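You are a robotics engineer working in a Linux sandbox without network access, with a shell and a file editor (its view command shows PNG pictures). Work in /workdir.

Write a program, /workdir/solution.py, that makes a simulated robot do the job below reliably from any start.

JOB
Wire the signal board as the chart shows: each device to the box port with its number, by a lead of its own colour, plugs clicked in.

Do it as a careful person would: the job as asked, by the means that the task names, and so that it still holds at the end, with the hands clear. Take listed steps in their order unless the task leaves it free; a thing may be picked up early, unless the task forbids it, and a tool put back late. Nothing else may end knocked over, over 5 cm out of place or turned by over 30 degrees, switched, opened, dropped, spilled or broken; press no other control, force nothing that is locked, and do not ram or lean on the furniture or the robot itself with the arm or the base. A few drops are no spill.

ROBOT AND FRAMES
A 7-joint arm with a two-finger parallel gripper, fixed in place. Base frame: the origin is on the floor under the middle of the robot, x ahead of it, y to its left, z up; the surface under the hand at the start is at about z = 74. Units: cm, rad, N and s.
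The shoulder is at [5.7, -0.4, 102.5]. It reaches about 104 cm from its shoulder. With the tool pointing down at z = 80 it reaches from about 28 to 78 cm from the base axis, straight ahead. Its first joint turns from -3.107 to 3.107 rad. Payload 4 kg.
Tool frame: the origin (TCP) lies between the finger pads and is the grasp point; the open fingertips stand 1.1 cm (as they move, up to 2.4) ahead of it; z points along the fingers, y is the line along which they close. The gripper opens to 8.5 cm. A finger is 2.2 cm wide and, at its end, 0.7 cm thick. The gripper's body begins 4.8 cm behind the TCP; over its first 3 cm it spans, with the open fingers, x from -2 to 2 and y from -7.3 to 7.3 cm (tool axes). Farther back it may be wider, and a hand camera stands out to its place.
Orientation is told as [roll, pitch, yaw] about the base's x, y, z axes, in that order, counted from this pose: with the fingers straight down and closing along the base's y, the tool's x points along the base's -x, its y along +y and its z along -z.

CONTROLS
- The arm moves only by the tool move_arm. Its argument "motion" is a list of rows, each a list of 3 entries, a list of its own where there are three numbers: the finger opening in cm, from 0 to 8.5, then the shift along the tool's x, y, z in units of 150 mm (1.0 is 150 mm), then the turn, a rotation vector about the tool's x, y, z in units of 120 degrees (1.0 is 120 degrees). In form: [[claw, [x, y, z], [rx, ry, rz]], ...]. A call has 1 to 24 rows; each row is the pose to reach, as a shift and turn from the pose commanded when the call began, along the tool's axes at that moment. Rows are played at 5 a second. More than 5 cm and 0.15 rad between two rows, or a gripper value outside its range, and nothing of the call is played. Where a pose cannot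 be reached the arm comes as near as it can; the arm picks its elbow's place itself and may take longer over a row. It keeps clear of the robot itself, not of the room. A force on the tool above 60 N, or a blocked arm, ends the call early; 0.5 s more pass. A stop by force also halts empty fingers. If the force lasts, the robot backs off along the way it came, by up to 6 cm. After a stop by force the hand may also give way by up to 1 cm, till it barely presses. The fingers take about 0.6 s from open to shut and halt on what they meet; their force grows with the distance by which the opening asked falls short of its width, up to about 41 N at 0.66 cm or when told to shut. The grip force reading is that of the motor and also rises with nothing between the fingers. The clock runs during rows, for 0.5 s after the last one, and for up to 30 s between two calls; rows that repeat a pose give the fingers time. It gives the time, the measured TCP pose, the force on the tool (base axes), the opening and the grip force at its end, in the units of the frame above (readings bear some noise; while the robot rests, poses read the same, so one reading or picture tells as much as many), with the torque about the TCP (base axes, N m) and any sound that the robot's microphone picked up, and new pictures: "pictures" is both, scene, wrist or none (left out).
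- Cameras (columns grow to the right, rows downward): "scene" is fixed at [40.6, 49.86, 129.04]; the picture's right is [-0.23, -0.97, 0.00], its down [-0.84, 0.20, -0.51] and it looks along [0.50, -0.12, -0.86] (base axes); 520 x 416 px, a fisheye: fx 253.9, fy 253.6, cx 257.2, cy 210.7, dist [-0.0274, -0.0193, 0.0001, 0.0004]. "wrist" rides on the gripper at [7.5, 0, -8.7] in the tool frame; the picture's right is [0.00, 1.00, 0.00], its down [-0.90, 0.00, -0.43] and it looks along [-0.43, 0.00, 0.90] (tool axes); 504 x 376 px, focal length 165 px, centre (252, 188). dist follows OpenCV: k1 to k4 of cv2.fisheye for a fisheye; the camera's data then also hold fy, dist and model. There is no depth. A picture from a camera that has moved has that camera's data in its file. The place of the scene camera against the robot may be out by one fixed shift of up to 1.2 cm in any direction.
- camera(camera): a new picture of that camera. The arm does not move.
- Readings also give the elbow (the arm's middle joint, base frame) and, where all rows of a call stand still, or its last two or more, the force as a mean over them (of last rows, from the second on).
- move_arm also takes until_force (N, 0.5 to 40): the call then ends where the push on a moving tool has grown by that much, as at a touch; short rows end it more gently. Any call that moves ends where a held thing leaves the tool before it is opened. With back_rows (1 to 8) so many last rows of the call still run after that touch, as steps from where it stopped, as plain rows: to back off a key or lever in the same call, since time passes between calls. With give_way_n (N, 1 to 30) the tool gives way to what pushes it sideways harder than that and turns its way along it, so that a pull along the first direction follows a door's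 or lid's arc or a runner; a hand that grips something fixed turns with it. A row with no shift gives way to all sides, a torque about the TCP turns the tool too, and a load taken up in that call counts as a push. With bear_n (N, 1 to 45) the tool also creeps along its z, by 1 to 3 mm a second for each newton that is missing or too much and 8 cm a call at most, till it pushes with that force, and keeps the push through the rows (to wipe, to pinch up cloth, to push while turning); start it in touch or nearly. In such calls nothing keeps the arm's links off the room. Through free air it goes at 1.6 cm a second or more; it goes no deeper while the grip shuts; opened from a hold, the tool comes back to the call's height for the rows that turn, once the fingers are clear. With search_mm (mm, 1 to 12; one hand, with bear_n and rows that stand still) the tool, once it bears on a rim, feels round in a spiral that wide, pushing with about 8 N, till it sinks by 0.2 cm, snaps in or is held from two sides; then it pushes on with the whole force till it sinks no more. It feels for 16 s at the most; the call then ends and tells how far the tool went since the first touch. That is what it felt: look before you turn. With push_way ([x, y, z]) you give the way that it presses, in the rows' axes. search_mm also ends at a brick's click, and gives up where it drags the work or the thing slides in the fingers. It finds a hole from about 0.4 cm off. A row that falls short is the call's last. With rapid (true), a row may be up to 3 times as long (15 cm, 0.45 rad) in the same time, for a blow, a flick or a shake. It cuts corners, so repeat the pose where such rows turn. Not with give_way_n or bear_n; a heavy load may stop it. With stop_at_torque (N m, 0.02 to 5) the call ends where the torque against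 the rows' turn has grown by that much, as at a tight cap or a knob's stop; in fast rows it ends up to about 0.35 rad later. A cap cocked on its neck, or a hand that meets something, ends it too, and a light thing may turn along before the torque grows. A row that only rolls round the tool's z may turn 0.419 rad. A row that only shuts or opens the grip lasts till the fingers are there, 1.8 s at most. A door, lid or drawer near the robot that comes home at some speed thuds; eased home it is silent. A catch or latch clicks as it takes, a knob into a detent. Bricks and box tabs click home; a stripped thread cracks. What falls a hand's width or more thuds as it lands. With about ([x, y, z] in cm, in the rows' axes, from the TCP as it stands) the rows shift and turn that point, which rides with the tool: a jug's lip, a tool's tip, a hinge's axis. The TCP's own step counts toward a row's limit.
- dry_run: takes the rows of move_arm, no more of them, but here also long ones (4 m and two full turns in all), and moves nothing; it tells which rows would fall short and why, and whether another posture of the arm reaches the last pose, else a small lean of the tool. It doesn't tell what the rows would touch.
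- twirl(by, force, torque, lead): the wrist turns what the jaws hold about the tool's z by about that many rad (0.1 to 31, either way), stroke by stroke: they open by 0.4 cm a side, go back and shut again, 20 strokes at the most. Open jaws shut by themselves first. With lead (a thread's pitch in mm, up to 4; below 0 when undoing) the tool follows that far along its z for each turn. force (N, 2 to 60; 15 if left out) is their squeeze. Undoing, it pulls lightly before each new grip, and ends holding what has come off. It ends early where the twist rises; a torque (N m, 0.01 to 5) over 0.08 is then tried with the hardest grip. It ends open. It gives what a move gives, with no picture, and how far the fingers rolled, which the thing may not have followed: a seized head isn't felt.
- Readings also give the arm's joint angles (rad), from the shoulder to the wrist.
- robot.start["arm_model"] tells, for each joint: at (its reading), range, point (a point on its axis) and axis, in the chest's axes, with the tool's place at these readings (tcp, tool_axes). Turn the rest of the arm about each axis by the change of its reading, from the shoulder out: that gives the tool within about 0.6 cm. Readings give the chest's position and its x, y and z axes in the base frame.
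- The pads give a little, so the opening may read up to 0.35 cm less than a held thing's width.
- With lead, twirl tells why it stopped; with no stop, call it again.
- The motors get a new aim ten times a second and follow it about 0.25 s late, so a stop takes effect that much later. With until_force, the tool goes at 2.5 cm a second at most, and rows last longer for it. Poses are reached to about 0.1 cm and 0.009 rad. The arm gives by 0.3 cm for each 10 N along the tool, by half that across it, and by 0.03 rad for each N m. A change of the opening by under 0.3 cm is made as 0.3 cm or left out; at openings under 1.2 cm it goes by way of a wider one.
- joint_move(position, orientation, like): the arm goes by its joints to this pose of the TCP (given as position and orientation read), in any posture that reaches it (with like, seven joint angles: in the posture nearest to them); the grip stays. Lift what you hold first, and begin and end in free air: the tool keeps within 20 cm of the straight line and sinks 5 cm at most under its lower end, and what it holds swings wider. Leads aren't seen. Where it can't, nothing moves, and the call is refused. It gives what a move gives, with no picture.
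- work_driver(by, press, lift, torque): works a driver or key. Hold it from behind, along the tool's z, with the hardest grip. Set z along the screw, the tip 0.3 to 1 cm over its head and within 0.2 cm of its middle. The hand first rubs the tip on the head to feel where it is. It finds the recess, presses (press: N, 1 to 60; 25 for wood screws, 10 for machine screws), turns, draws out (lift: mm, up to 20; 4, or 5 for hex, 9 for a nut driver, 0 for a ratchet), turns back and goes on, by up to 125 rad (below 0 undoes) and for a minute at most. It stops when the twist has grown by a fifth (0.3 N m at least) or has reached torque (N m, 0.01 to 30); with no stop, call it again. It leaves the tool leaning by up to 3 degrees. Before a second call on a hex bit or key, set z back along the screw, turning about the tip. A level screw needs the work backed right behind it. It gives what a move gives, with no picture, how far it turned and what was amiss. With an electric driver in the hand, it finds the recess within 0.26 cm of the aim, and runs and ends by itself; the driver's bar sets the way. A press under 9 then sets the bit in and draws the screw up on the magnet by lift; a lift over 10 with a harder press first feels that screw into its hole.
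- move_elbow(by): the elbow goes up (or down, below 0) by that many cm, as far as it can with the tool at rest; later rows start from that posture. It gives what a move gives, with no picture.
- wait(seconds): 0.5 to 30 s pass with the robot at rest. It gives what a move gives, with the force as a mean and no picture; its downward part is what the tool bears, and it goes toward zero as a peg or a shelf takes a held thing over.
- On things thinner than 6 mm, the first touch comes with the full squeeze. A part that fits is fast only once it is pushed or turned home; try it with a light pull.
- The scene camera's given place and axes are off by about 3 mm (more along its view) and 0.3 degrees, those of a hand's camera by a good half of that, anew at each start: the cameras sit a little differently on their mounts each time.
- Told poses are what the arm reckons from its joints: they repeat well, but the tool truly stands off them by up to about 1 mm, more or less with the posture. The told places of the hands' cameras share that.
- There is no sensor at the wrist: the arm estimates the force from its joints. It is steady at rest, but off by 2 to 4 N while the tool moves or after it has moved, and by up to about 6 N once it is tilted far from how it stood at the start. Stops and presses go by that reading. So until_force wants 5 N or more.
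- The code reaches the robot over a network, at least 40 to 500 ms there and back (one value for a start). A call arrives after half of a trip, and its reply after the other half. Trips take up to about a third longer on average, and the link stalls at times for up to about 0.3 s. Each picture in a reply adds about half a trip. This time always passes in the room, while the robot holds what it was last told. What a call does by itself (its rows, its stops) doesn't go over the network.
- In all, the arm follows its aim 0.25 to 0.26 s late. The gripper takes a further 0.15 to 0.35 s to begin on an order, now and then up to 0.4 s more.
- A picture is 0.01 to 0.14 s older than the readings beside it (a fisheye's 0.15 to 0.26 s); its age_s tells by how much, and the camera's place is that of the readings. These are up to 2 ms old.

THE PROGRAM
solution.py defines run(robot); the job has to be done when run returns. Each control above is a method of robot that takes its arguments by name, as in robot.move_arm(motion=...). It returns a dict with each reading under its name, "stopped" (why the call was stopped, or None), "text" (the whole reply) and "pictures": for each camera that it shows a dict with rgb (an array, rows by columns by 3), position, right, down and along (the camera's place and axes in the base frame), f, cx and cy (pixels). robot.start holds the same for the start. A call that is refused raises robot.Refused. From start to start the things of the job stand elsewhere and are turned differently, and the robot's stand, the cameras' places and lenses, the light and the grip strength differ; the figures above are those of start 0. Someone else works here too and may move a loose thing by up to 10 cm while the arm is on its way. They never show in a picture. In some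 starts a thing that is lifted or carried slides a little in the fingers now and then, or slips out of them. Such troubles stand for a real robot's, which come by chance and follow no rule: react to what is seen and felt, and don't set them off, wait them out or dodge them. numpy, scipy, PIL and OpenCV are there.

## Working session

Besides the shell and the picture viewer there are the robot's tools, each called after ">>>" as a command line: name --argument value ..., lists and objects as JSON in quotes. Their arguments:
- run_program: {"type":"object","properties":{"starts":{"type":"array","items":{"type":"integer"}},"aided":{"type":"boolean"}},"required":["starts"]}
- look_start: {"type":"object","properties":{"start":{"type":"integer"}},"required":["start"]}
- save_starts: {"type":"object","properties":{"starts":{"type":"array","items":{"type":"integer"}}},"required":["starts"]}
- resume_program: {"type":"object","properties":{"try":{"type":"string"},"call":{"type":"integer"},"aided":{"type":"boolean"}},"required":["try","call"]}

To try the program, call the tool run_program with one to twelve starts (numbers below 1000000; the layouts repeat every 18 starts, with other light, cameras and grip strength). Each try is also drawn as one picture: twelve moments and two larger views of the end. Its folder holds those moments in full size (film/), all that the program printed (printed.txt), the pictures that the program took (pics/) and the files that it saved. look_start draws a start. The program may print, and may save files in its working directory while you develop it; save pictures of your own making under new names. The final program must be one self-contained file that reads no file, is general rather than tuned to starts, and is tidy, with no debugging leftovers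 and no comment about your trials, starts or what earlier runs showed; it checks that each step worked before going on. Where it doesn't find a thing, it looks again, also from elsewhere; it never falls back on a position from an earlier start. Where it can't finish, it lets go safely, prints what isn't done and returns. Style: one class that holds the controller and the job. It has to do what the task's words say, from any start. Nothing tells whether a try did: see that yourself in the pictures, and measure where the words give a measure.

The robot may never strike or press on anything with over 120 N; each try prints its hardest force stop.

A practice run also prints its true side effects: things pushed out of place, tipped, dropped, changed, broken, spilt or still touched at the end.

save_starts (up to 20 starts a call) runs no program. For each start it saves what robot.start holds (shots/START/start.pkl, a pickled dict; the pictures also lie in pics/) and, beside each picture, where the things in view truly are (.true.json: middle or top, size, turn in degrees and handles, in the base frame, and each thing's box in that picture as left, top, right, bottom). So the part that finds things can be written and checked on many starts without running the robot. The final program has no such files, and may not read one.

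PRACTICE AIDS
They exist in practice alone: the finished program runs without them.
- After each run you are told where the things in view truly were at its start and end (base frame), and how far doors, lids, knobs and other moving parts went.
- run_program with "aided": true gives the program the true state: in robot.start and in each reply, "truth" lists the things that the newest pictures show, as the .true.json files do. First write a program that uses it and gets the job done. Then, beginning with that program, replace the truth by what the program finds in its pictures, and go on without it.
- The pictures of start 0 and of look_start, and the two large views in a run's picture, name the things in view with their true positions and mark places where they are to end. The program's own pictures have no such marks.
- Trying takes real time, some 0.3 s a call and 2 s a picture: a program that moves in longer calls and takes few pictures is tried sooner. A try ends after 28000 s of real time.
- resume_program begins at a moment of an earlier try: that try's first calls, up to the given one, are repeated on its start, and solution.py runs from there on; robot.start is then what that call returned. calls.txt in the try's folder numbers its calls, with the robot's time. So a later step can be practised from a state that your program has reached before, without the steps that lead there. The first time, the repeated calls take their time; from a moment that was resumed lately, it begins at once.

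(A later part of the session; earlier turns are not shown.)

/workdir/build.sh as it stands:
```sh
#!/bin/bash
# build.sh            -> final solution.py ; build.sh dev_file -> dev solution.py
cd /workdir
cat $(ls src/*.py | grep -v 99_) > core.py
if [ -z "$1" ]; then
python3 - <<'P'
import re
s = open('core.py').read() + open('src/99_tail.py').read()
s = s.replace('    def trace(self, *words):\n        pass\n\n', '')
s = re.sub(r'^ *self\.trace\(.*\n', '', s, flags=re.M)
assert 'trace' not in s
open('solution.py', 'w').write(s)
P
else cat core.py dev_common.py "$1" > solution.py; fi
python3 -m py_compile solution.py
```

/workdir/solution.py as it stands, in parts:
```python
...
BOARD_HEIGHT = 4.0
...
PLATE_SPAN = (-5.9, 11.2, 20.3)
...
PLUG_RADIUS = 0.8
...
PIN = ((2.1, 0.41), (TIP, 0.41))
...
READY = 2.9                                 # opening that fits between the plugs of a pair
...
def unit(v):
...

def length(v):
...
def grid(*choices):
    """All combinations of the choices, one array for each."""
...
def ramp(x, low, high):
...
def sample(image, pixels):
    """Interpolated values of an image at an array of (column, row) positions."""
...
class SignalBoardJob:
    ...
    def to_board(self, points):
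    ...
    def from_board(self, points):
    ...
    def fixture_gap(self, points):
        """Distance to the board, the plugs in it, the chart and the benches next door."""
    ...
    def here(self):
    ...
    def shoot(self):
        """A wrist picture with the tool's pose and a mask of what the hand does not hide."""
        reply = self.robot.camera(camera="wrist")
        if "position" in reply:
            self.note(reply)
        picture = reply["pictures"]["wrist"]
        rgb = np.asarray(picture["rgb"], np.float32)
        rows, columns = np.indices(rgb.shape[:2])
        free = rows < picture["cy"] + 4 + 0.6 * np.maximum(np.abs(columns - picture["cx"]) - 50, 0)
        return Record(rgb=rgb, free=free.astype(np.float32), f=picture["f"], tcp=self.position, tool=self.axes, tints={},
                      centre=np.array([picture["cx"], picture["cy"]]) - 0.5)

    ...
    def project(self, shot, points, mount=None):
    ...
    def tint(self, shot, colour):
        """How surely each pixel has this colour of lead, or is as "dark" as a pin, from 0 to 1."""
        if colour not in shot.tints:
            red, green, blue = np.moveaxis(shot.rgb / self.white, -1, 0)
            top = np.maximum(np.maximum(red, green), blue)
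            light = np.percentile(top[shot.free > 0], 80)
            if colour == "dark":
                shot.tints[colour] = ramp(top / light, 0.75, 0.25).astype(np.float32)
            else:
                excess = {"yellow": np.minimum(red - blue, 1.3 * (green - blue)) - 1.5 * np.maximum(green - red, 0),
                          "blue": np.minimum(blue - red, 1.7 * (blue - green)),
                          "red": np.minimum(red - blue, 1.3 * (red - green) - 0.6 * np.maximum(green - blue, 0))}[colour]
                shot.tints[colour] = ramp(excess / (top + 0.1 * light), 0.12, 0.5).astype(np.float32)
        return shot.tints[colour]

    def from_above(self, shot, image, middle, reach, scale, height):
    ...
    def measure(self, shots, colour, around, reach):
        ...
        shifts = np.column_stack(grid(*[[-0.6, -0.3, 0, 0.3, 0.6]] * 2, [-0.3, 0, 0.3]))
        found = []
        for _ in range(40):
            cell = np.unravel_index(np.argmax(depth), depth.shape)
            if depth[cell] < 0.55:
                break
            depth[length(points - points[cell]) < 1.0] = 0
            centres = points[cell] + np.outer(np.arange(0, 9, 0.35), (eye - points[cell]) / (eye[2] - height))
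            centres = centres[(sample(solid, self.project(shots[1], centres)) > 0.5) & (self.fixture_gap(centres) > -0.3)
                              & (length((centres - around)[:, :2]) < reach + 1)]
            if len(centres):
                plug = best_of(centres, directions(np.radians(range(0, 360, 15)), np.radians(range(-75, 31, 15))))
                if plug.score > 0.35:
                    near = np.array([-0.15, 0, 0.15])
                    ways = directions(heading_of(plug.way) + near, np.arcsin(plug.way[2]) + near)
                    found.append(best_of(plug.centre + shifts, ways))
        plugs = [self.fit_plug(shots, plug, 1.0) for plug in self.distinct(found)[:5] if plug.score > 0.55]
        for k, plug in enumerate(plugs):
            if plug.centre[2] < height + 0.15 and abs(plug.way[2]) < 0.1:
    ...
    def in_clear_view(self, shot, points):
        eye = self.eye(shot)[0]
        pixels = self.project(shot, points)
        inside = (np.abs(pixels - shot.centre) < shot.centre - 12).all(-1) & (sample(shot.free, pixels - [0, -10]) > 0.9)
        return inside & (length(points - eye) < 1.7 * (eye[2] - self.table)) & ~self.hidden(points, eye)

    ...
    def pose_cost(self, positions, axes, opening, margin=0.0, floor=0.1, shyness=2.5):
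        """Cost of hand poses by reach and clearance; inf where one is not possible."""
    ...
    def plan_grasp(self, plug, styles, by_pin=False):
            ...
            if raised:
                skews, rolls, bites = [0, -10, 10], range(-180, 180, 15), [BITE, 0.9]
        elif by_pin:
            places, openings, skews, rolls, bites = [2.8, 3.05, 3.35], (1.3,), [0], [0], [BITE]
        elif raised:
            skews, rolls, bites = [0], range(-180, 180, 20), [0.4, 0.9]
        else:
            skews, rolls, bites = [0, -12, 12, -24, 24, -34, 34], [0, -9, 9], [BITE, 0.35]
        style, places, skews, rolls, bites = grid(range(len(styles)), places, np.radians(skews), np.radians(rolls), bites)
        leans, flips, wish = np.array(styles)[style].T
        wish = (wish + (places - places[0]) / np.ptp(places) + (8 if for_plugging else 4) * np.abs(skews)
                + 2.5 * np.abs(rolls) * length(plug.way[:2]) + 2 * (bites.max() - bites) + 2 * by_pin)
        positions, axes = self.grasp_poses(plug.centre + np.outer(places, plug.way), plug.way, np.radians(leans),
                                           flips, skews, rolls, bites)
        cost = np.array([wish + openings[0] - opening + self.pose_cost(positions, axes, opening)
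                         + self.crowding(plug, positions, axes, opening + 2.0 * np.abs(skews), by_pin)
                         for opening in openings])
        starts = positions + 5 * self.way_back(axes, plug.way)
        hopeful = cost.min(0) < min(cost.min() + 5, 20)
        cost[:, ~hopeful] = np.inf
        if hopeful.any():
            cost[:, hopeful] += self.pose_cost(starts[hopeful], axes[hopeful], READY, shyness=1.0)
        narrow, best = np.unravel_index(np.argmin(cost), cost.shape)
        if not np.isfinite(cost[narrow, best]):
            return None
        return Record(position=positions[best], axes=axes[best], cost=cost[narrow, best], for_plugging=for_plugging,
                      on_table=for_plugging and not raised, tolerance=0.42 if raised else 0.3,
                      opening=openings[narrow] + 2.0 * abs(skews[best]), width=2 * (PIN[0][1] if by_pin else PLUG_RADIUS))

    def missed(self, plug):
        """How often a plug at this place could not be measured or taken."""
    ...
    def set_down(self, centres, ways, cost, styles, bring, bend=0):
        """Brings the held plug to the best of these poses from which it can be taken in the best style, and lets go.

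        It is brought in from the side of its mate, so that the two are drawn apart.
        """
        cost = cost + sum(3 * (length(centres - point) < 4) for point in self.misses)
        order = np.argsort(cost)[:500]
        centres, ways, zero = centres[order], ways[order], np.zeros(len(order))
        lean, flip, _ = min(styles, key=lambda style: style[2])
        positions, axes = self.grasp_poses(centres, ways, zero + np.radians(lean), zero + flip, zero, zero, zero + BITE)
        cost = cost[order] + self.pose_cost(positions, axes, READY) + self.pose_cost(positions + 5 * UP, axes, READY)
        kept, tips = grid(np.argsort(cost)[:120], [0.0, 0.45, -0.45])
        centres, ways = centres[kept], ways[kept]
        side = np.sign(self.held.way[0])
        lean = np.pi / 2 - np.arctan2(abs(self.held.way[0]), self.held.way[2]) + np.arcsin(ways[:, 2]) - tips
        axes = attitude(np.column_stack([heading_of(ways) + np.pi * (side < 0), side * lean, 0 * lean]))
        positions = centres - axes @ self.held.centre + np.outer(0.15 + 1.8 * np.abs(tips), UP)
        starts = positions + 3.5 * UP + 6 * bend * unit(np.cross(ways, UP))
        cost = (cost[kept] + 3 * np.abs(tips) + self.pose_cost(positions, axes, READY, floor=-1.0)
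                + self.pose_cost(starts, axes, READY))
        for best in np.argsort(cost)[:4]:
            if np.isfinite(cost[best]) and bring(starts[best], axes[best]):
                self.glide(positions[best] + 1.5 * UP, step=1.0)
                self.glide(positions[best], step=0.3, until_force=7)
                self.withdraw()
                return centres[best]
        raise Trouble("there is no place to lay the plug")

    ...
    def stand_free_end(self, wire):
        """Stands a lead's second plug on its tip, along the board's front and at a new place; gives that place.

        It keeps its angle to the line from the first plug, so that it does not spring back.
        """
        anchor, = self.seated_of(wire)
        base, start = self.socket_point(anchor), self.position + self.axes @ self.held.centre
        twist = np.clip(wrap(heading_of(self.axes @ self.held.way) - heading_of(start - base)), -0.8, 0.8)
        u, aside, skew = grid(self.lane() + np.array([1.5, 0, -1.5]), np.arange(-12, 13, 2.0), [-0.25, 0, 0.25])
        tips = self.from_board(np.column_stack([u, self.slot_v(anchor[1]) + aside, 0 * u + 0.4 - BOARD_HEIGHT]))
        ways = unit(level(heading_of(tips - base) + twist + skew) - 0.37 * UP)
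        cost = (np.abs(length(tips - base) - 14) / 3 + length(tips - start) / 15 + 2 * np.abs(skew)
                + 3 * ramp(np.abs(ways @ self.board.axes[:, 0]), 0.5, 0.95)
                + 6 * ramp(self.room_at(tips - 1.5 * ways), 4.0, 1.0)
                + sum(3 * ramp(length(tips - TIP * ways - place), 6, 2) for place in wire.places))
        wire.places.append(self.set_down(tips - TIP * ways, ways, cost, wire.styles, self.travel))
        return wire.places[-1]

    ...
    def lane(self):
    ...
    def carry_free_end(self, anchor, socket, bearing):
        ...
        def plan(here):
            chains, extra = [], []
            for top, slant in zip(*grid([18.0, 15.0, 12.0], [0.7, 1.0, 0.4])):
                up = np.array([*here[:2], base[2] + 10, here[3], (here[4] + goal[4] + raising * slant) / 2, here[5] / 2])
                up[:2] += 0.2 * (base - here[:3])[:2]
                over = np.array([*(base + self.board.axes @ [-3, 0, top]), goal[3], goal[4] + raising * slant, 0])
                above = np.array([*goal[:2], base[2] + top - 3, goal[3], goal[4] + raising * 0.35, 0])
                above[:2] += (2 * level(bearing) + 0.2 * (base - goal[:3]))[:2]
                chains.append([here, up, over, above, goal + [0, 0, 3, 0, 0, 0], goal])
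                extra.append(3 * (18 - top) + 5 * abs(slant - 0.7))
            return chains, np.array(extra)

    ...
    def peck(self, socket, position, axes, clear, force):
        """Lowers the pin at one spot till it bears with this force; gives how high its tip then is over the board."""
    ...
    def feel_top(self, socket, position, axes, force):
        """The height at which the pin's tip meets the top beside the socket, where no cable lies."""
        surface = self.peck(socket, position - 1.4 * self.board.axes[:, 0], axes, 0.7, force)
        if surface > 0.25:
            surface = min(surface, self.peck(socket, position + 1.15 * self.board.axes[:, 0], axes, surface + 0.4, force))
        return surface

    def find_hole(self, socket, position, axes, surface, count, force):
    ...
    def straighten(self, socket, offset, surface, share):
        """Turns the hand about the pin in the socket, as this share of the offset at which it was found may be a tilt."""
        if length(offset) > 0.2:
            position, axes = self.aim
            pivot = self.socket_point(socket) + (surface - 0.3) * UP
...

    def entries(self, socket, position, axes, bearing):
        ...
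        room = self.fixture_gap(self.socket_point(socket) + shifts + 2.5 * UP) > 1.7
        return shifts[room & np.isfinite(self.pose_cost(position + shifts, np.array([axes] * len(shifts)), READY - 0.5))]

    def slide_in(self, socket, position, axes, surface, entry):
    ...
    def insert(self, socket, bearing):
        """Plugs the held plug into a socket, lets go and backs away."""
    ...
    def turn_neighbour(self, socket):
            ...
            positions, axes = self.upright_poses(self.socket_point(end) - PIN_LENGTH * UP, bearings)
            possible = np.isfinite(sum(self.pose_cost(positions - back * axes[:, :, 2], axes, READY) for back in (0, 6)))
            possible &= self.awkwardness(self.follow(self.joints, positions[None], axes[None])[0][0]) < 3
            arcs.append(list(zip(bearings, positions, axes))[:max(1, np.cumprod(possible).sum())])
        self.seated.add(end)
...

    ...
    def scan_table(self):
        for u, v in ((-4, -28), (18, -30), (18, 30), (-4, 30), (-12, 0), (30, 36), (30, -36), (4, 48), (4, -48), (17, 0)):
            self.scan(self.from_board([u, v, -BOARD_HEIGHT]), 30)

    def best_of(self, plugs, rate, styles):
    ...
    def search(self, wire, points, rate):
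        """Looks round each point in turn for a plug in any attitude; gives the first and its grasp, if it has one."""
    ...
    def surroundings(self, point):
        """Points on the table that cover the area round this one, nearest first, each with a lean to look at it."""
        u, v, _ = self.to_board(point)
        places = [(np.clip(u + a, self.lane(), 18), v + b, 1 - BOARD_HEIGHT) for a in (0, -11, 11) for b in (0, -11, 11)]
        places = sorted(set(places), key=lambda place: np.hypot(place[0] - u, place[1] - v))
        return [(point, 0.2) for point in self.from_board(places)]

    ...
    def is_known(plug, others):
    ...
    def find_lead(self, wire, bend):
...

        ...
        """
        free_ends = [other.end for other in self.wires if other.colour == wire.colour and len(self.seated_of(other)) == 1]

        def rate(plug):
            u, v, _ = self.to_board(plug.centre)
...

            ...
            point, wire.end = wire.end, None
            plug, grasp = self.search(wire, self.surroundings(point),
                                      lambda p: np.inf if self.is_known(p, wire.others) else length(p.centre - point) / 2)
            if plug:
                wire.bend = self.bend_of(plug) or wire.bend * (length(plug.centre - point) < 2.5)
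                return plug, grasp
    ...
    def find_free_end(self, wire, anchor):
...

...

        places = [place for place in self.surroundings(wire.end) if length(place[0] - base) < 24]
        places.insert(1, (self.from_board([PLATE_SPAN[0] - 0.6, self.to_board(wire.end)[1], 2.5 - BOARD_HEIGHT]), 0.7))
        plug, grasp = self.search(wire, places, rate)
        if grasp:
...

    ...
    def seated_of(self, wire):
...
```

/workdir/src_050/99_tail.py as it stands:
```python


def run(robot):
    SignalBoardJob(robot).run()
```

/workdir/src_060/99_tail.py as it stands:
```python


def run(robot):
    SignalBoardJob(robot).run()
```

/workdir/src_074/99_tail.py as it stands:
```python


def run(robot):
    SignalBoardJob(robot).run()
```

```bash
cd /workdir; cp solution.py /tmp/sol_before.py; python3 - <<'P'
import glob
pairs = [
("        return Record(rgb=rgb, free=free.astype(np.float32), f=picture[\"f\"], tcp=self.position, tool=self.axes, tints={},\n                      centre=",
 "        return Record(rgb=rgb, free=free.astype(np.float32), f=picture[\"f\"], tcp=self.position, tool=self.axes,\n                      tints={}, centre="),
("                excess = {\"yellow\": np.minimum(red - blue, 1.3 * (green - blue)) - 1.5 * np.maximum(green - red, 0),\n                          \"blue\": np.minimum(blue - red, 1.7 * (blue - green)),\n                          \"red\": np.minimum(red - blue, 1.3 * (red - green) - 0.6 * np.maximum(green - blue, 0))}[colour]\n",
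 "                excess = {\n                    \"yellow\": np.minimum(red - blue, 1.3 * (green - blue)) - 1.5 * np.maximum(green - red, 0),\n                    \"blue\": np.minimum(blue - red, 1.7 * (blue - green)),\n                    \"red\": np.minimum(red - blue, 1.3 * (red - green) - 0.6 * np.maximum(green - blue, 0)),\n                }[colour]\n"),
("            centres = centres[(sample(solid, self.project(shots[1], centres)) > 0.5) & (self.fixture_gap(centres) > -0.3)\n                              & (length(",
 "            centres = centres[(sample(solid, self.project(shots[1], centres)) > 0.5)\n                              & (self.fixture_gap(centres) > -0.3)\n                              & (length("),
("        inside = (np.abs(pixels - shot.centre) < shot.centre - 12).all(-1) & (sample(shot.free, pixels - [0, -10]) > 0.9)\n",
 "        inside = ((np.abs(pixels - shot.centre) < shot.centre - 12).all(-1)\n                  & (sample(shot.free, pixels - [0, -10]) > 0.9))\n"),
("        style, places, skews, rolls, bites = grid(range(len(styles)), places, np.radians(skews), np.radians(rolls), bites)\n",
 "        style, places, skews, rolls, bites = grid(range(len(styles)), places, np.radians(skews), np.radians(rolls),\n                                                  bites)\n"),
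("                      opening=openings[narrow] + 2.0 * abs(skews[best]), width=2 * (PIN[0][1] if by_pin else PLUG_RADIUS))\n",
 "                      opening=openings[narrow] + 2.0 * abs(skews[best]),\n                      width=2 * (PIN[0][1] if by_pin else PLUG_RADIUS))\n"),
("        u, aside, skew = grid(self.lane() + np.array([1.5, 0, -1.5])", None),
("        lean = np.pi / 2 - np.arctan2(abs", None),
("                up = np.array([*here[:2], base[2] + 10, here[3], (here[4] + goal[4] + raising * slant) / 2, here[5] / 2])\n",
 "                up = np.array([*here[:2], base[2] + 10, here[3], (here[4] + goal[4] + raising * slant) / 2,\n                               here[5] / 2])\n"),
("            surface = min(surface, self.peck(socket, position + 1.15 * self.board.axes[:, 0], axes, surface + 0.4, force))\n",
 "            surface = min(surface,\n                          self.peck(socket, position + 1.15 * self.board.axes[:, 0], axes, surface + 0.4, force))\n"),
("        \"\"\"Turns the hand about the pin in the socket, as this share of the offset at which it was found may be a tilt.\"\"\"\n",
 "        \"\"\"Turns the hand about the pin in the socket, taking this share of the socket's offset to be a tilt.\"\"\"\n"),
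("        return shifts[room & np.isfinite(self.pose_cost(position + shifts, np.array([axes] * len(shifts)), READY - 0.5))]\n",
 "        cost = self.pose_cost(position + shifts, np.array([axes] * len(shifts)), READY - 0.5)\n        return shifts[room & np.isfinite(cost)]\n"),
("            possible = np.isfinite(sum(self.pose_cost(positions - back * axes[:, :, 2], axes, READY) for back in (0, 6)))\n",
 "            possible = np.isfinite(sum(self.pose_cost(positions - back * axes[:, :, 2], axes, READY)\n                                       for back in (0, 6)))\n"),
("        for u, v in ((-4, -28), (18, -30), (18, 30), (-4, 30), (-12, 0), (30, 36), (30, -36), (4, 48), (4, -48), (17, 0)):\n",
 "        for u, v in ((-4, -28), (18, -30), (18, 30), (-4, 30), (-12, 0),\n                     (30, 36), (30, -36), (4, 48), (4, -48), (17, 0)):\n"),
("        places = [(np.clip(u + a, self.lane(), 18), v + b, 1 - BOARD_HEIGHT) for a in (0, -11, 11) for b in (0, -11, 11)]\n",
 "        places = [(np.clip(u + a, self.lane(), 18), v + b, 1 - BOARD_HEIGHT)\n                  for a in (0, -11, 11) for b in (0, -11, 11)]\n"),
("        free_ends = [other.end for other in self.wires if other.colour == wire.colour and len(self.seated_of(other)) == 1]\n",
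 "        free_ends = [other.end for other in self.wires\n                     if other.colour == wire.colour and len(self.seated_of(other)) == 1]\n"),
("            plug, grasp = self.search(wire, self.surroundings(point),\n                                      lambda p: np.inf if self.is_known(p, wire.others) else length(p.centre - point) / 2)\n",
 "            plug, grasp = self.search(\n                wire, self.surroundings(point),\n                lambda p: np.inf if self.is_known(p, wire.others) else length(p.centre - point) / 2)\n"),
("        places.insert(1, (self.from_board([PLATE_SPAN[0] - 0.6, self.to_board(wire.end)[1], 2.5 - BOARD_HEIGHT]), 0.7))\n", None),
]
for a, b in pairs:
    if b is None: continue
    n = 0
    for f in glob.glob('src/*.py'):
        s = open(f).read()
        if a in s:
            n += s.count(a); open(f, 'w').write(s.replace(a, b))
    if n != 1: print('count', n, a[:80])
P
./build.sh; awk 'length>120{print FNR": "length": "$0}' solution.py
```

```text
1324: 121:         """Tool poses that hold the plug pin down with its tip at the point, the hand standing off along the bearings."""
1828: 121:             return length(plug.centre - wire.end) / 4 + 3 * lying + 2 * ramp(plug.way @ unit(base - plug.centre), 0, 0.7)
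```

```bash
cd /workdir; python3 - <<'P'
import glob
pairs = [
('"""Tool poses that hold the plug pin down with its tip at the point, the hand standing off along the bearings."""',
 '"""Tool poses that hold the plug pin down with its tip at the point, the hand off along the bearings."""'),
("            return length(plug.centre - wire.end) / 4 + 3 * lying + 2 * ramp(plug.way @ unit(base - plug.centre), 0, 0.7)\n",
 "            return (length(plug.centre - wire.end) / 4 + 3 * lying\n                    + 2 * ramp(plug.way @ unit(base - plug.centre), 0, 0.7))\n"),
]
for a, b in pairs:
    n = 0
    for f in glob.glob('src/*.py'):
        s = open(f).read()
        if a in s:
            n += s.count(a); open(f, 'w').write(s.replace(a, b))
    if n != 1: print('count', n, a[:80])
P
./build.sh; awk 'length>120{print FNR": "length": "$0}' solution.py; diff /tmp/sol_before.py solution.py | grep -c '^[<>]'; python3 unused.py; python3 - <<'P'
import ast
def strip(t):
    for n in ast.walk(t):
        if isinstance(n,(ast.FunctionDef,ast.ClassDef,ast.Module)) and n.body and isinstance(n.body[0],ast.Expr) and isinstance(getattr(n.body[0],'value',None),ast.Constant):
            n.body=n.body[1:] or [ast.Pass()]
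    return ast.unparse(t).splitlines()
import difflib
a=strip(ast.parse(open('/tmp/sol_before.py').read())); b=strip(ast.parse(open('/workdir/solution.py').read()))
print('\n'.join(l for l in difflib.unified_diff(a,b,lineterm='',n=0)))
P
rm -rf src_075; cp -r src src_075; cp solution.py /workdir/src_075/final.txt
```

```text
57
never called __init__
attrs never read set()
--- 
+++ 
@@ -1278 +1278,2 @@
-        return shifts[room & np.isfinite(self.pose_cost(position + shifts, np.array([axes] * len(shifts)), READY - 0.5))]
+        cost = self.pose_cost(position + shifts, np.array([axes] * len(shifts)), READY - 0.5)
+        return shifts[room & np.isfinite(cost)]
```

>>> run_program --starts '[96,97,98,99,100,101,102,103,104,105,106,107]' --aided false

```text
start 96: the program ran to its end; ended at 1439 s after 692 calls; force stops 0; side effects: none; picture: runs/075_start96/film.png
truly, at the start (base frame, cm): yellow lead middle [72.7, 53.9, 74.3]; yellow plug middle [70.3, 44.0, 74.8], turned 106.0 degrees; yellow plug middle [73.7, 43.8, 74.8], turned 155.0 degrees; blue lead middle [50.7, 42.2, 74.3]; blue plug middle [49.7, 31.9, 74.8], turned 33.0 degrees; blue plug middle [53.0, 32.8, 74.8], turned 28.0 degrees; yellow lead middle [78.9, 53.9, 74.3]; yellow plug middle [77.5, 43.9, 74.8], turned 112.0 degrees; yellow plug middle [80.9, 44.0, 74.8], turned 161.0 degrees; blue lead middle [51.4, 50.6, 74.5]; blue plug middle [54.2, 41.1, 74.8], turned 16.0 degrees; blue plug middle [57.3, 42.3, 74.8], turned 28.0 degrees; red lead middle [47.4, 7.3, 74.3]; red plug middle [47.2, 17.5, 74.8], turned -161.0 degrees; red plug middle [50.6, 16.9, 74.8], turned -35.0 degrees; blue lead middle [72.9, -18.7, 74.3]
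truly, at the end (base frame, cm): yellow lead middle [68.7, 13.3, 84.5]; yellow plug middle [61.2, 8.5, 79.6], turned 131.0 degrees; yellow plug middle [70.3, 12.8, 79.6], turned -58.0 degrees; blue lead middle [65.5, 36.1, 83.9]; blue plug middle [61.2, 29.6, 79.6], turned 119.0 degrees; blue plug middle [70.3, 33.8, 79.6], turned -60.0 degrees; yellow lead middle [68.9, 32.0, 87.4]; yellow plug middle [61.3, 33.7, 79.6], turned 161.0 degrees; yellow plug middle [70.3, 25.4, 79.6], turned -93.0 degrees; blue lead middle [64.7, 29.2, 82.9]; blue plug middle [61.2, 21.2, 79.6], turned 143.0 degrees; blue plug middle [70.3, 29.6, 79.6], turned -59.0 degrees; red lead middle [67.2, 20.7, 87.3]; red plug middle [70.3, 17.0, 79.6], turned -63.0 degrees; red plug middle [61.3, 17.0, 79.6], turned 144.0 degrees; blue lead middle [65.9, 6.6, 83.2]
Every device is wired to its port.

start 97: the program ran to its end; ended at 2096 s after 919 calls; force stops 0; side effects: none; picture: runs/075_start97/film.png
truly, at the start (base frame, cm): yellow lead middle [72.0, 33.5, 74.3]; yellow plug middle [70.3, 23.5, 74.8], turned 100.0 degrees; yellow plug middle [73.7, 23.5, 74.8], turned 161.0 degrees; blue lead middle [53.8, 34.4, 74.3]; blue plug middle [55.5, 24.5, 74.8], turned 66.0 degrees; blue plug middle [58.7, 25.7, 74.8], turned 171.0 degrees; yellow lead middle [82.5, 28.8, 74.3]; yellow plug middle [79.6, 19.1, 74.8], turned 103.0 degrees; yellow plug middle [83.0, 18.7, 74.8], turned 153.0 degrees; blue lead middle [64.4, 33.8, 74.3]; blue plug middle [63.4, 23.8, 74.8], turned 50.0 degrees; blue plug middle [66.8, 24.1, 74.8], turned 156.0 degrees; red lead middle [51.1, -3.6, 74.3]; red plug middle [49.1, 6.3, 74.8], turned -151.0 degrees; red plug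 middle [52.5, 6.4, 74.8], turned -25.0 degrees; blue lead middle [79.5, -30.3, 74.8]
truly, at the end (base frame, cm): yellow lead middle [68.2, 0.6, 82.4]; yellow plug middle [70.3, 1.1, 79.6], turned 75.0 degrees; yellow plug middle [61.2, 5.3, 79.6], turned -103.0 degrees; blue lead middle [69.6, 2.5, 85.6]; blue plug middle [70.3, 9.5, 79.6], turned 96.0 degrees; blue plug middle [61.2, 1.2, 79.6], turned -151.0 degrees; yellow lead middle [69.1, 9.7, 82.0]; yellow plug middle [61.2, 13.7, 79.6], turned 87.0 degrees; yellow plug middle [70.3, 5.3, 79.6], turned 122.0 degrees; blue lead middle [68.8, 10.6, 84.8]; blue plug middle [70.3, 13.7, 79.6], turned -60.0 degrees; blue plug middle [61.3, 9.6, 79.6], turned -168.0 degrees; red lead middle [64.9, -0.9, 80.3]; red plug middle [61.3, -3.1, 79.6], turned -128.0 degrees; red plug middle [70.3, -3.0, 79.6], turned -76.0 degrees; blue lead middle [65.1, -15.9, 84.1]
Trouble: the fingers did not close on the plug alone
Trouble: the fingers met something beside the plug
Every device is wired to its port.

start 98: the program ran to its end; ended at 2961 s after 1291 calls; force stops 0; side effects: none; picture: runs/075_start98/film.png
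truly, at the start (base frame, cm): yellow lead middle [71.2, 29.1, 74.3]; yellow plug middle [72.3, 21.5, 74.8], turned 18.0 degrees; yellow plug middle [75.5, 20.4, 74.8], turned 150.0 degrees; blue lead middle [46.9, 37.1, 74.3]; blue plug middle [48.4, 27.1, 74.8], turned 64.0 degrees; blue plug middle [51.6, 28.2, 74.8], turned 170.0 degrees; yellow lead middle [74.2, 41.0, 74.3]; yellow plug middle [72.2, 31.1, 74.8], turned 15.0 degrees; yellow plug middle [75.6, 31.0, 74.8], turned 153.0 degrees; blue lead middle [60.8, 42.6, 74.3]; blue plug middle [57.5, 33.1, 74.8], turned 37.0 degrees; blue plug middle [60.8, 32.5, 74.8], turned 142.0 degrees; red lead middle [43.3, -2.8, 74.3]; red plug middle [43.7, 7.3, 74.8], turned -151.0 degrees; red plug middle [47.0, 6.6, 74.8], turned -50.0 degrees; blue lead middle [67.9, -33.2, 74.3]
truly, at the end (base frame, cm): yellow lead middle [58.1, -5.3, 82.1]; yellow plug middle [56.3, -6.5, 79.7], turned -69.0 degrees; yellow plug middle [65.3, -2.2, 79.6], turned -51.0 degrees; blue lead middle [64.1, 13.9, 81.3]; blue plug middle [56.3, 14.6, 79.6], turned 93.0 degrees; blue plug middle [65.3, 18.7, 79.6], turned -167.0 degrees; yellow lead middle [63.3, 11.8, 86.8]; yellow plug middle [56.2, 10.4, 79.6], turned 149.0 degrees; yellow plug middle [65.3, 6.2, 79.6], turned -50.0 degrees; blue lead middle [59.7, 14.4, 84.5]; blue plug middle [56.2, 6.2, 79.6], turned 142.0 degrees; blue plug middle [65.3, 14.6, 79.6], turned -66.0 degrees; red lead middle [60.8, 6.5, 85.9]; red plug middle [56.2, 2.0, 79.6], turned -93.0 degrees; red plug middle [65.3, 2.1, 79.6], turned -134.0 degrees; blue lead middle [63.1, -10.6, 85.2]
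Trouble: the hand was stopped on its way: stopped in row 5: the held thing left the tool; the commanded pose is now the measured one
Trouble: the plug did not click in
Trouble: the plug has turned in the fingers
Trouble: the lead's other plug does not hang free
Trouble: the plug has turned in the fingers
Trouble: the fingers met something beside the plug
Trouble: the plug did not click in
Trouble: there is no way to the socket
Trouble: there is no way to the socket
Trouble: there is no way to the socket
Every device is wired to its port.

start 99: the program ran to its end; ended at 2093 s after 1014 calls; force stops 0; side effects: none; picture: runs/075_start99/film.png
truly, at the start (base frame, cm): yellow lead middle [61.7, 43.2, 74.3]; yellow plug middle [60.0, 33.3, 74.8], turned 110.0 degrees; yellow plug middle [63.4, 33.3, 74.8], turned 159.0 degrees; blue lead middle [41.5, 40.5, 74.3]; blue plug middle [40.9, 30.5, 74.8], turned 53.0 degrees; blue plug middle [44.3, 30.9, 74.8], turned 158.0 degrees; yellow lead middle [71.8, 36.8, 74.3]; yellow plug middle [67.4, 27.7, 74.8], turned 93.0 degrees; yellow plug middle [70.7, 26.8, 74.8], turned 143.0 degrees; blue lead middle [50.9, 42.1, 74.3]; blue plug middle [51.6, 32.1, 74.8], turned 60.0 degrees; blue plug middle [54.9, 32.9, 74.8], turned 166.0 degrees; red lead middle [36.1, 7.0, 74.3]; red plug middle [38.3, 16.9, 74.8], turned 173.0 degrees; red plug middle [41.5, 15.6, 74.8], turned -61.0 degrees; blue lead middle [62.1, -29.0, 74.3]
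truly, at the end (base frame, cm): yellow lead middle [59.1, 22.6, 86.1]; yellow plug middle [51.2, 23.8, 79.6], turned 146.0 degrees; yellow plug middle [60.3, 15.4, 79.6], turned -55.0 degrees; blue lead middle [58.6, 22.4, 81.8]; blue plug middle [51.3, 19.6, 79.6], turned 93.0 degrees; blue plug middle [60.3, 23.8, 79.6], turned -47.0 degrees; yellow lead middle [58.2, 16.6, 87.2]; yellow plug middle [51.2, 15.4, 79.6], turned 152.0 degrees; yellow plug middle [60.3, 11.3, 79.6], turned -65.0 degrees; blue lead middle [55.0, 17.7, 81.5]; blue plug middle [51.2, 11.1, 79.6], turned 128.0 degrees; blue plug middle [60.3, 19.6, 79.6], turned 54.0 degrees; red lead middle [55.8, 11.3, 86.2]; red plug middle [51.2, 7.0, 79.6], turned -96.0 degrees; red plug middle [60.3, 7.0, 79.6], turned -112.0 degrees; blue lead middle [58.9, 1.2, 87.2]
Trouble: the plug has turned in the fingers
Trouble: the hand was stopped on its way: stopped in row 10: the held thing left the tool; the commanded pose is now the measured one
Trouble: the plug has turned in the fingers
Every device is wired to its port.

start 100: the program ran to its end; ended at 1762 s after 773 calls; force stops 0; side effects: none; picture: runs/075_start100/film.png
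truly, at the start (base frame, cm): yellow lead middle [74.9, 30.9, 74.3]; yellow plug middle [71.9, 21.2, 74.8], turned 99.0 degrees; yellow plug middle [75.2, 20.8, 74.8], turned 143.0 degrees; blue lead middle [53.5, 40.0, 74.3]; blue plug middle [52.0, 30.1, 74.8], turned 48.0 degrees; blue plug middle [55.4, 30.2, 74.8], turned 153.0 degrees; yellow lead middle [75.4, 40.4, 74.4]; yellow plug middle [74.7, 30.3, 74.8], turned -39.0 degrees; yellow plug middle [78.2, 30.7, 74.8], turned 14.0 degrees; blue lead middle [60.7, 37.0, 74.3]; blue plug middle [58.7, 27.2, 74.8], turned 45.0 degrees; blue plug middle [62.0, 27.1, 74.8], turned 150.0 degrees; red lead middle [45.7, -10.0, 74.3]; red plug middle [44.7, -0.1, 74.8], turned -162.0 degrees; red plug middle [48.1, -0.3, 74.8], turned -72.0 degrees; blue lead middle [67.9, -36.1, 74.3]
truly, at the end (base frame, cm): yellow lead middle [63.6, 12.0, 85.1]; yellow plug middle [56.3, 10.4, 79.6], turned 124.0 degrees; yellow plug middle [65.3, 6.2, 79.6], turned -31.0 degrees; blue lead middle [61.0, 20.2, 81.0]; blue plug middle [56.3, 14.6, 79.6], turned 96.0 degrees; blue plug middle [65.3, 18.8, 79.6], turned -60.0 degrees; yellow lead middle [59.7, -6.6, 80.8]; yellow plug middle [56.3, -6.4, 79.6], turned -141.0 degrees; yellow plug middle [65.3, -2.2, 79.6], turned 103.0 degrees; blue lead middle [62.8, 12.0, 81.8]; blue plug middle [56.2, 6.2, 79.6], turned 124.0 degrees; blue plug middle [65.3, 14.6, 79.6], turned -37.0 degrees; red lead middle [61.0, 6.0, 86.3]; red plug middle [56.3, 2.1, 79.6], turned -86.0 degrees; red plug middle [65.3, 2.0, 79.6], turned -76.0 degrees; blue lead middle [64.1, -4.0, 87.0]
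Trouble: the fingers met something beside the plug
Every device is wired to its port.

start 101: the program ran to its end; ended at 2318 s after 1124 calls; force stops 0; side effects: none; picture: runs/075_start101/film.png
truly, at the start (base frame, cm): yellow lead middle [78.9, 37.0, 74.3]; yellow plug middle [73.6, 28.4, 74.8], turned 88.0 degrees; yellow plug middle [76.7, 27.1, 74.8], turned 137.0 degrees; blue lead middle [55.6, 48.7, 74.5]; blue plug middle [48.8, 41.1, 74.8], turned 146.0 degrees; blue plug middle [51.8, 39.5, 74.8], turned 147.0 degrees; yellow lead middle [74.8, 45.0, 74.3]; yellow plug middle [68.5, 37.0, 74.8], turned 81.0 degrees; yellow plug middle [71.5, 35.4, 74.8], turned 131.0 degrees; blue lead middle [60.4, 47.1, 74.8]; blue plug middle [61.5, 37.6, 74.8], turned 0.0 degrees; blue plug middle [64.5, 38.2, 74.9], turned 13.0 degrees; red lead middle [40.2, 1.8, 74.3]; red plug middle [42.1, 11.7, 74.8], turned 162.0 degrees; red plug middle [45.3, 10.5, 74.8], turned 163.0 degrees; blue lead middle [76.4, -16.7, 74.3]
truly, at the end (base frame, cm): yellow lead middle [62.7, 22.1, 85.5]; yellow plug middle [65.3, 16.3, 79.6], turned -96.0 degrees; yellow plug middle [56.2, 20.4, 79.6], turned -159.0 degrees; blue lead middle [61.3, 30.1, 81.8]; blue plug middle [56.2, 24.6, 79.6], turned 91.0 degrees; blue plug middle [65.3, 28.8, 79.6], turned -59.0 degrees; yellow lead middle [63.8, 27.0, 87.3]; yellow plug middle [56.2, 28.8, 79.6], turned 155.0 degrees; yellow plug middle [65.3, 20.4, 79.6], turned -93.0 degrees; blue lead middle [59.7, 24.1, 83.0]; blue plug middle [56.2, 16.2, 79.6], turned 144.0 degrees; blue plug middle [65.3, 24.6, 79.6], turned -57.0 degrees; red lead middle [62.4, 16.5, 85.9]; red plug middle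 [65.3, 12.0, 79.6], turned -42.0 degrees; red plug middle [56.3, 12.0, 79.6], turned 153.0 degrees; blue lead middle [58.9, -2.2, 82.6]
Trouble: the fingers met something beside the plug
Trouble: the fingers met something beside the plug
Trouble: the fingers met something beside the plug
Trouble: the plug did not click in
Every device is wired to its port.

start 102: the program ran to its end; ended at 1621 s after 776 calls; force stops 0; side effects: none; picture: runs/075_start102/film.png
truly, at the start (base frame, cm): yellow lead middle [75.8, 27.2, 74.4]; yellow plug middle [71.9, 17.8, 74.8], turned 166.0 degrees; yellow plug middle [75.1, 17.2, 74.8], turned 165.0 degrees; blue lead middle [44.3, 35.2, 74.3]; blue plug middle [44.5, 25.1, 74.8], turned 57.0 degrees; blue plug middle [47.8, 25.7, 74.8], turned 163.0 degrees; yellow lead middle [76.3, 34.0, 74.3]; yellow plug middle [69.5, 26.5, 74.8], turned 1.0 degrees; yellow plug middle [72.2, 24.8, 74.8], turned 123.0 degrees; blue lead middle [55.7, 38.0, 74.3]; blue plug middle [58.4, 28.3, 74.8], turned 72.0 degrees; blue plug middle [61.5, 29.7, 74.8], turned 177.0 degrees; red lead middle [41.8, 2.2, 74.3]; red plug middle [41.6, 12.4, 74.8], turned -162.0 degrees; red plug middle [45.0, 11.8, 74.8], turned -35.0 degrees; blue lead middle [66.8, -34.8, 74.3]
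truly, at the end (base frame, cm): yellow lead middle [60.9, -1.1, 82.5]; yellow plug middle [65.3, -2.2, 79.6], turned -124.0 degrees; yellow plug middle [56.2, -6.4, 79.6], turned 84.0 degrees; blue lead middle [64.1, 15.0, 82.2]; blue plug middle [56.3, 14.6, 79.6], turned 91.0 degrees; blue plug middle [65.3, 18.8, 79.6], turned -45.0 degrees; yellow lead middle [63.9, 17.4, 86.1]; yellow plug middle [56.2, 18.8, 79.6], turned 126.0 degrees; yellow plug middle [65.3, 10.5, 79.6], turned -42.0 degrees; blue lead middle [59.8, 14.4, 84.8]; blue plug middle [56.2, 6.2, 79.6], turned 143.0 degrees; blue plug middle [65.3, 14.6, 79.6], turned -73.0 degrees; red lead middle [60.9, 6.7, 85.8]; red plug middle [56.3, 2.1, 79.6], turned -87.0 degrees; red plug middle [65.3, 2.1, 79.6], turned -102.0 degrees; blue lead middle [62.8, -9.0, 86.1]
Trouble: the fingers met something beside the plug
Trouble: the fingers met something beside the plug
Every device is wired to its port.

start 103: the program ran to its end; ended at 1562 s after 654 calls; force stops 0; side effects: none; picture: runs/075_start103/film.png
truly, at the start (base frame, cm): yellow lead middle [58.4, 38.3, 75.0]; yellow plug middle [60.6, 28.7, 74.8], turned -165.0 degrees; yellow plug middle [63.8, 29.6, 74.8], turned -167.0 degrees; blue lead middle [33.4, 47.2, 74.3]; blue plug middle [35.4, 37.4, 74.8], turned 68.0 degrees; blue plug middle [38.6, 38.6, 74.8], turned 173.0 degrees; yellow lead middle [62.1, 51.6, 74.3]; yellow plug middle [63.6, 41.5, 74.8], turned 128.0 degrees; yellow plug middle [66.8, 42.6, 74.8], turned 177.0 degrees; blue lead middle [56.0, 46.9, 74.3]; blue plug middle [54.4, 37.0, 74.8], turned 60.0 degrees; blue plug middle [57.8, 37.0, 74.8], turned 175.0 degrees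; red lead middle [34.0, -2.3, 74.3]; red plug middle [32.3, 7.6, 74.8], turned -152.0 degrees; red plug middle [35.7, 7.6, 74.8], turned -26.0 degrees; blue lead middle [56.6, -23.1, 74.3]
truly, at the end (base frame, cm): yellow lead middle [50.2, 23.1, 81.7]; yellow plug middle [46.2, 28.7, 79.6], turned 131.0 degrees; yellow plug middle [55.3, 20.4, 79.6], turned -97.0 degrees; blue lead middle [51.0, 30.5, 82.8]; blue plug middle [46.2, 24.6, 79.6], turned 92.0 degrees; blue plug middle [55.3, 28.7, 79.6], turned -61.0 degrees; yellow lead middle [53.3, 21.7, 86.9]; yellow plug middle [46.3, 20.3, 79.6], turned 156.0 degrees; yellow plug middle [55.3, 16.2, 79.6], turned -43.0 degrees; blue lead middle [49.6, 24.2, 83.1]; blue plug middle [46.3, 16.2, 79.6], turned 135.0 degrees; blue plug middle [55.3, 24.7, 79.6], turned -45.0 degrees; red lead middle [50.8, 16.3, 86.2]; red plug middle [46.2, 12.0, 79.6], turned -95.0 degrees; red plug middle [55.3, 12.0, 79.6], turned -88.0 degrees; blue lead middle [49.1, 2.5, 83.4]
Trouble: the fingers did not close on the plug alone
Trouble: the hand was stopped on its way: stopped in row 7: the held thing left the tool; the commanded pose is now the measured one
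Every device is wired to its port.

start 104: the program ran to its end; ended at 1829 s after 855 calls; force stops 0; side effects: none; picture: runs/075_start104/film.png
truly, at the start (base frame, cm): yellow lead middle [65.8, 33.3, 74.3]; yellow plug middle [69.3, 24.2, 74.8], turned 109.0 degrees; yellow plug middle [72.4, 25.5, 74.8], turned -171.0 degrees; blue lead middle [41.5, 46.1, 74.3]; blue plug middle [43.5, 36.2, 74.8], turned 68.0 degrees; blue plug middle [46.7, 37.4, 74.8], turned 173.0 degrees; yellow lead middle [74.9, 42.9, 74.3]; yellow plug middle [69.3, 34.4, 74.8], turned -17.0 degrees; yellow plug middle [72.4, 33.1, 74.8], turned 133.0 degrees; blue lead middle [51.9, 41.5, 74.3]; blue plug middle [51.1, 31.5, 74.8], turned 52.0 degrees; blue plug middle [54.5, 31.8, 74.8], turned 157.0 degrees; red lead middle [42.5, -1.8, 74.3]; red plug middle [37.8, 6.7, 74.8], turned -112.0 degrees; red plug middle [40.8, 8.3, 74.8], turned -15.0 degrees; blue lead middle [68.1, -16.0, 74.4]
truly, at the end (base frame, cm): yellow lead middle [58.7, 22.6, 86.3]; yellow plug middle [51.2, 23.7, 79.6], turned 144.0 degrees; yellow plug middle [60.3, 15.4, 79.6], turned -66.0 degrees; blue lead middle [59.1, 20.0, 82.5]; blue plug middle [51.3, 19.6, 79.6], turned 93.0 degrees; blue plug middle [60.3, 23.7, 79.6], turned -39.0 degrees; yellow lead middle [58.5, 16.8, 86.5]; yellow plug middle [51.3, 15.3, 79.6], turned 153.0 degrees; yellow plug middle [60.3, 11.2, 79.6], turned -45.0 degrees; blue lead middle [55.1, 19.3, 84.8]; blue plug middle [51.2, 11.2, 79.6], turned 135.0 degrees; blue plug middle [60.3, 19.6, 79.6], turned -64.0 degrees; red lead middle [58.2, 11.3, 84.4]; red plug middle [51.3, 7.1, 79.6], turned -89.0 degrees; red plug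 middle [60.3, 7.0, 79.6], turned -123.0 degrees; blue lead middle [59.2, 0.6, 87.3]
Trouble: the fingers met something beside the plug
Trouble: the plug did not click in
Trouble: a plug was heard to come out
Trouble: the plug slipped out of the fingers
Every device is wired to its port.

start 105: the program ran to its end; ended at 1680 s after 738 calls; force stops 0; side effects: none; picture: runs/075_start105/film.png
truly, at the start (base frame, cm): yellow lead middle [77.0, 38.5, 74.3]; yellow plug middle [75.3, 28.5, 74.8], turned 100.0 degrees; yellow plug middle [78.7, 28.5, 74.8], turned 161.0 degrees; blue lead middle [61.4, 40.4, 74.3]; blue plug middle [56.8, 31.5, 74.8], turned 29.0 degrees; blue plug middle [60.0, 30.5, 74.8], turned 134.0 degrees; yellow lead middle [82.9, 28.7, 74.3]; yellow plug middle [83.8, 18.6, 74.8], turned 155.0 degrees; blue lead middle [69.7, 40.7, 74.3]; blue plug middle [67.3, 30.9, 74.8], turned 43.0 degrees; blue plug middle [70.7, 30.6, 74.8], turned 148.0 degrees; red lead middle [52.5, 4.0, 74.3]; red plug middle [53.4, 14.1, 74.8], turned -167.0 degrees; red plug middle [56.7, 13.2, 74.8], turned -41.0 degrees; blue lead middle [76.9, -36.5, 74.3]; blue plug middle [75.1, -26.6, 74.8], turned -75.0 degrees
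truly, at the end (base frame, cm): yellow lead middle [73.9, 12.5, 83.8]; yellow plug middle [66.2, 10.4, 79.6], turned 141.0 degrees; yellow plug middle [75.3, 6.3, 79.6], turned -55.0 degrees; blue lead middle [73.6, 17.6, 82.1]; blue plug middle [66.3, 14.6, 79.6], turned 92.0 degrees; yellow lead middle [69.8, -0.1, 85.2]; yellow plug middle [75.3, -2.2, 79.6], turned -122.0 degrees; yellow plug middle [66.2, -6.4, 79.6], turned -60.0 degrees; blue lead middle [70.6, 13.5, 81.7]; blue plug middle [66.2, 6.2, 79.6], turned 138.0 degrees; blue plug middle [75.3, 14.6, 79.6], turned -78.0 degrees; red lead middle [70.7, 6.4, 86.2]; red plug middle [66.2, 2.0, 79.6], turned -87.0 degrees; red plug middle [75.3, 2.0, 79.6], turned -112.0 degrees; blue lead middle [73.9, -3.6, 86.9]; blue plug middle [75.3, -10.6, 79.6], turned -113.0 degrees
Every device is wired to its port.

start 106: the program ran to its end; ended at 4648 s after 2645 calls; force stops 0; side effects: sb blue7 lead a on the floor; sb blue7 lead b on the floor; picture: runs/075_start106/film.png
truly, at the start (base frame, cm): yellow lead middle [62.0, 43.5, 74.3]; yellow plug middle [60.3, 33.5, 74.8], turned 100.0 degrees; yellow plug middle [63.7, 33.5, 74.8], turned 161.0 degrees; blue lead middle [40.5, 43.4, 74.3]; blue plug middle [43.6, 33.9, 74.8], turned 74.0 degrees; blue plug middle [46.6, 35.4, 74.8], turned 179.0 degrees; yellow lead middle [73.8, 41.5, 74.3]; yellow plug middle [70.8, 31.9, 74.8], turned 102.0 degrees; yellow plug middle [74.2, 31.4, 74.8], turned 152.0 degrees; blue lead middle [51.7, 42.1, 74.3]; blue plug middle [51.3, 32.0, 74.8], turned 54.0 degrees; blue plug middle [54.7, 32.4, 74.8], turned 159.0 degrees; red lead middle [39.7, -1.6, 74.3]; red plug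 middle [37.4, 8.1, 74.8], turned -135.0 degrees; red plug middle [40.8, 8.1, 74.8], turned -72.0 degrees; blue lead middle [62.0, -29.6, 74.3]
truly, at the end (base frame, cm): yellow lead middle [58.5, 16.9, 86.5]; yellow plug middle [51.3, 15.4, 79.6], turned 147.0 degrees; yellow plug middle [60.3, 11.2, 79.6], turned -50.0 degrees; blue lead middle [56.2, 25.3, 82.4]; blue plug middle [51.2, 19.6, 79.6], turned 87.0 degrees; blue plug middle [60.3, 23.8, 79.6], turned -60.0 degrees; yellow lead middle [57.9, 3.5, 82.4]; yellow plug middle [51.2, -1.4, 79.6], turned 117.0 degrees; yellow plug middle [60.3, 2.8, 79.6], turned -47.0 degrees; blue lead middle [56.5, 13.7, 83.6]; blue plug middle [51.2, 11.2, 79.6], turned 143.0 degrees; blue plug middle [60.3, 19.6, 79.6], turned -68.0 degrees; red lead middle [56.1, 10.9, 86.2]; red plug middle [51.3, 7.1, 79.6], turned -92.0 degrees; red plug middle [60.3, 7.0, 79.6], turned -71.0 degrees; blue lead middle [55.3, -6.3, 82.6]
Trouble: the plug has turned in the fingers
Trouble: the fingers did not close on the plug alone
Trouble: the hand was stopped on its way: stopped in row 14: the held thing left the tool; the commanded pose is now the measured one
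Trouble: the plug cannot be got at
Trouble: the plug cannot be got at
Trouble: the plug cannot be got at
Trouble: the plug cannot be got at
Trouble: the plug cannot be got at
Trouble: the plug cannot be got at
Trouble: the plug cannot be got at
Trouble: the plug cannot be got at
Trouble: the plug cannot be got at
Trouble: the plug cannot be got at
Trouble: no blue lead could be found
Trouble: no blue lead could be found
Trouble: no blue lead could be found
Trouble: no blue lead could be found
Not done: the leads to ports 8

start 107: the program ran to its end; ended at 1586 s after 723 calls; force stops 0; side effects: none; picture: runs/075_start107/film.png
truly, at the start (base frame, cm): yellow lead middle [72.0, 38.5, 74.3]; yellow plug middle [70.3, 28.5, 74.8], turned 100.0 degrees; yellow plug middle [73.7, 28.5, 74.8], turned 161.0 degrees; blue lead middle [50.2, 36.4, 74.3]; blue plug middle [49.6, 26.4, 74.8], turned 53.0 degrees; blue plug middle [53.0, 26.8, 74.8], turned 158.0 degrees; yellow lead middle [85.2, 31.8, 74.3]; blue lead middle [62.4, 37.1, 74.3]; blue plug middle [62.2, 27.1, 74.8], turned 55.0 degrees; blue plug middle [65.5, 27.5, 74.8], turned 160.0 degrees; red lead middle [52.7, -11.1, 74.3]; red plug middle [49.2, -1.7, 74.8], turned -146.0 degrees; red plug middle [52.5, -0.9, 74.8], turned -7.0 degrees; blue lead middle [75.3, -26.2, 74.3]; blue plug middle [76.8, -16.2, 74.8], turned -94.0 degrees; blue plug middle [80.0, -17.3, 74.8], turned -68.0 degrees
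truly, at the end (base frame, cm): yellow lead middle [69.0, 17.1, 87.0]; yellow plug middle [61.2, 18.8, 79.6], turned 151.0 degrees; yellow plug middle [70.3, 10.4, 79.6], turned -85.0 degrees; blue lead middle [66.9, 19.6, 81.2]; blue plug middle [61.2, 14.6, 79.6], turned 93.0 degrees; blue plug middle [70.3, 18.8, 79.6], turned -61.0 degrees; yellow lead middle [69.3, -11.1, 82.0]; yellow plug middle [70.3, -6.4, 79.6], turned -133.0 degrees; yellow plug middle [61.1, -14.8, 79.6], turned -92.0 degrees; blue lead middle [65.5, 13.3, 81.6]; blue plug middle [61.2, 6.2, 79.6], turned 116.0 degrees; blue plug middle [70.3, 14.6, 79.6], turned -58.0 degrees; red lead middle [65.7, 6.5, 85.5]; red plug middle [61.2, 2.0, 79.6], turned -92.0 degrees; red plug middle [70.3, 2.0, 79.6], turned -105.0 degrees; blue lead middle [68.4, -3.6, 85.6]
Trouble: the plug cannot be got at
Every device is wired to its port.
```

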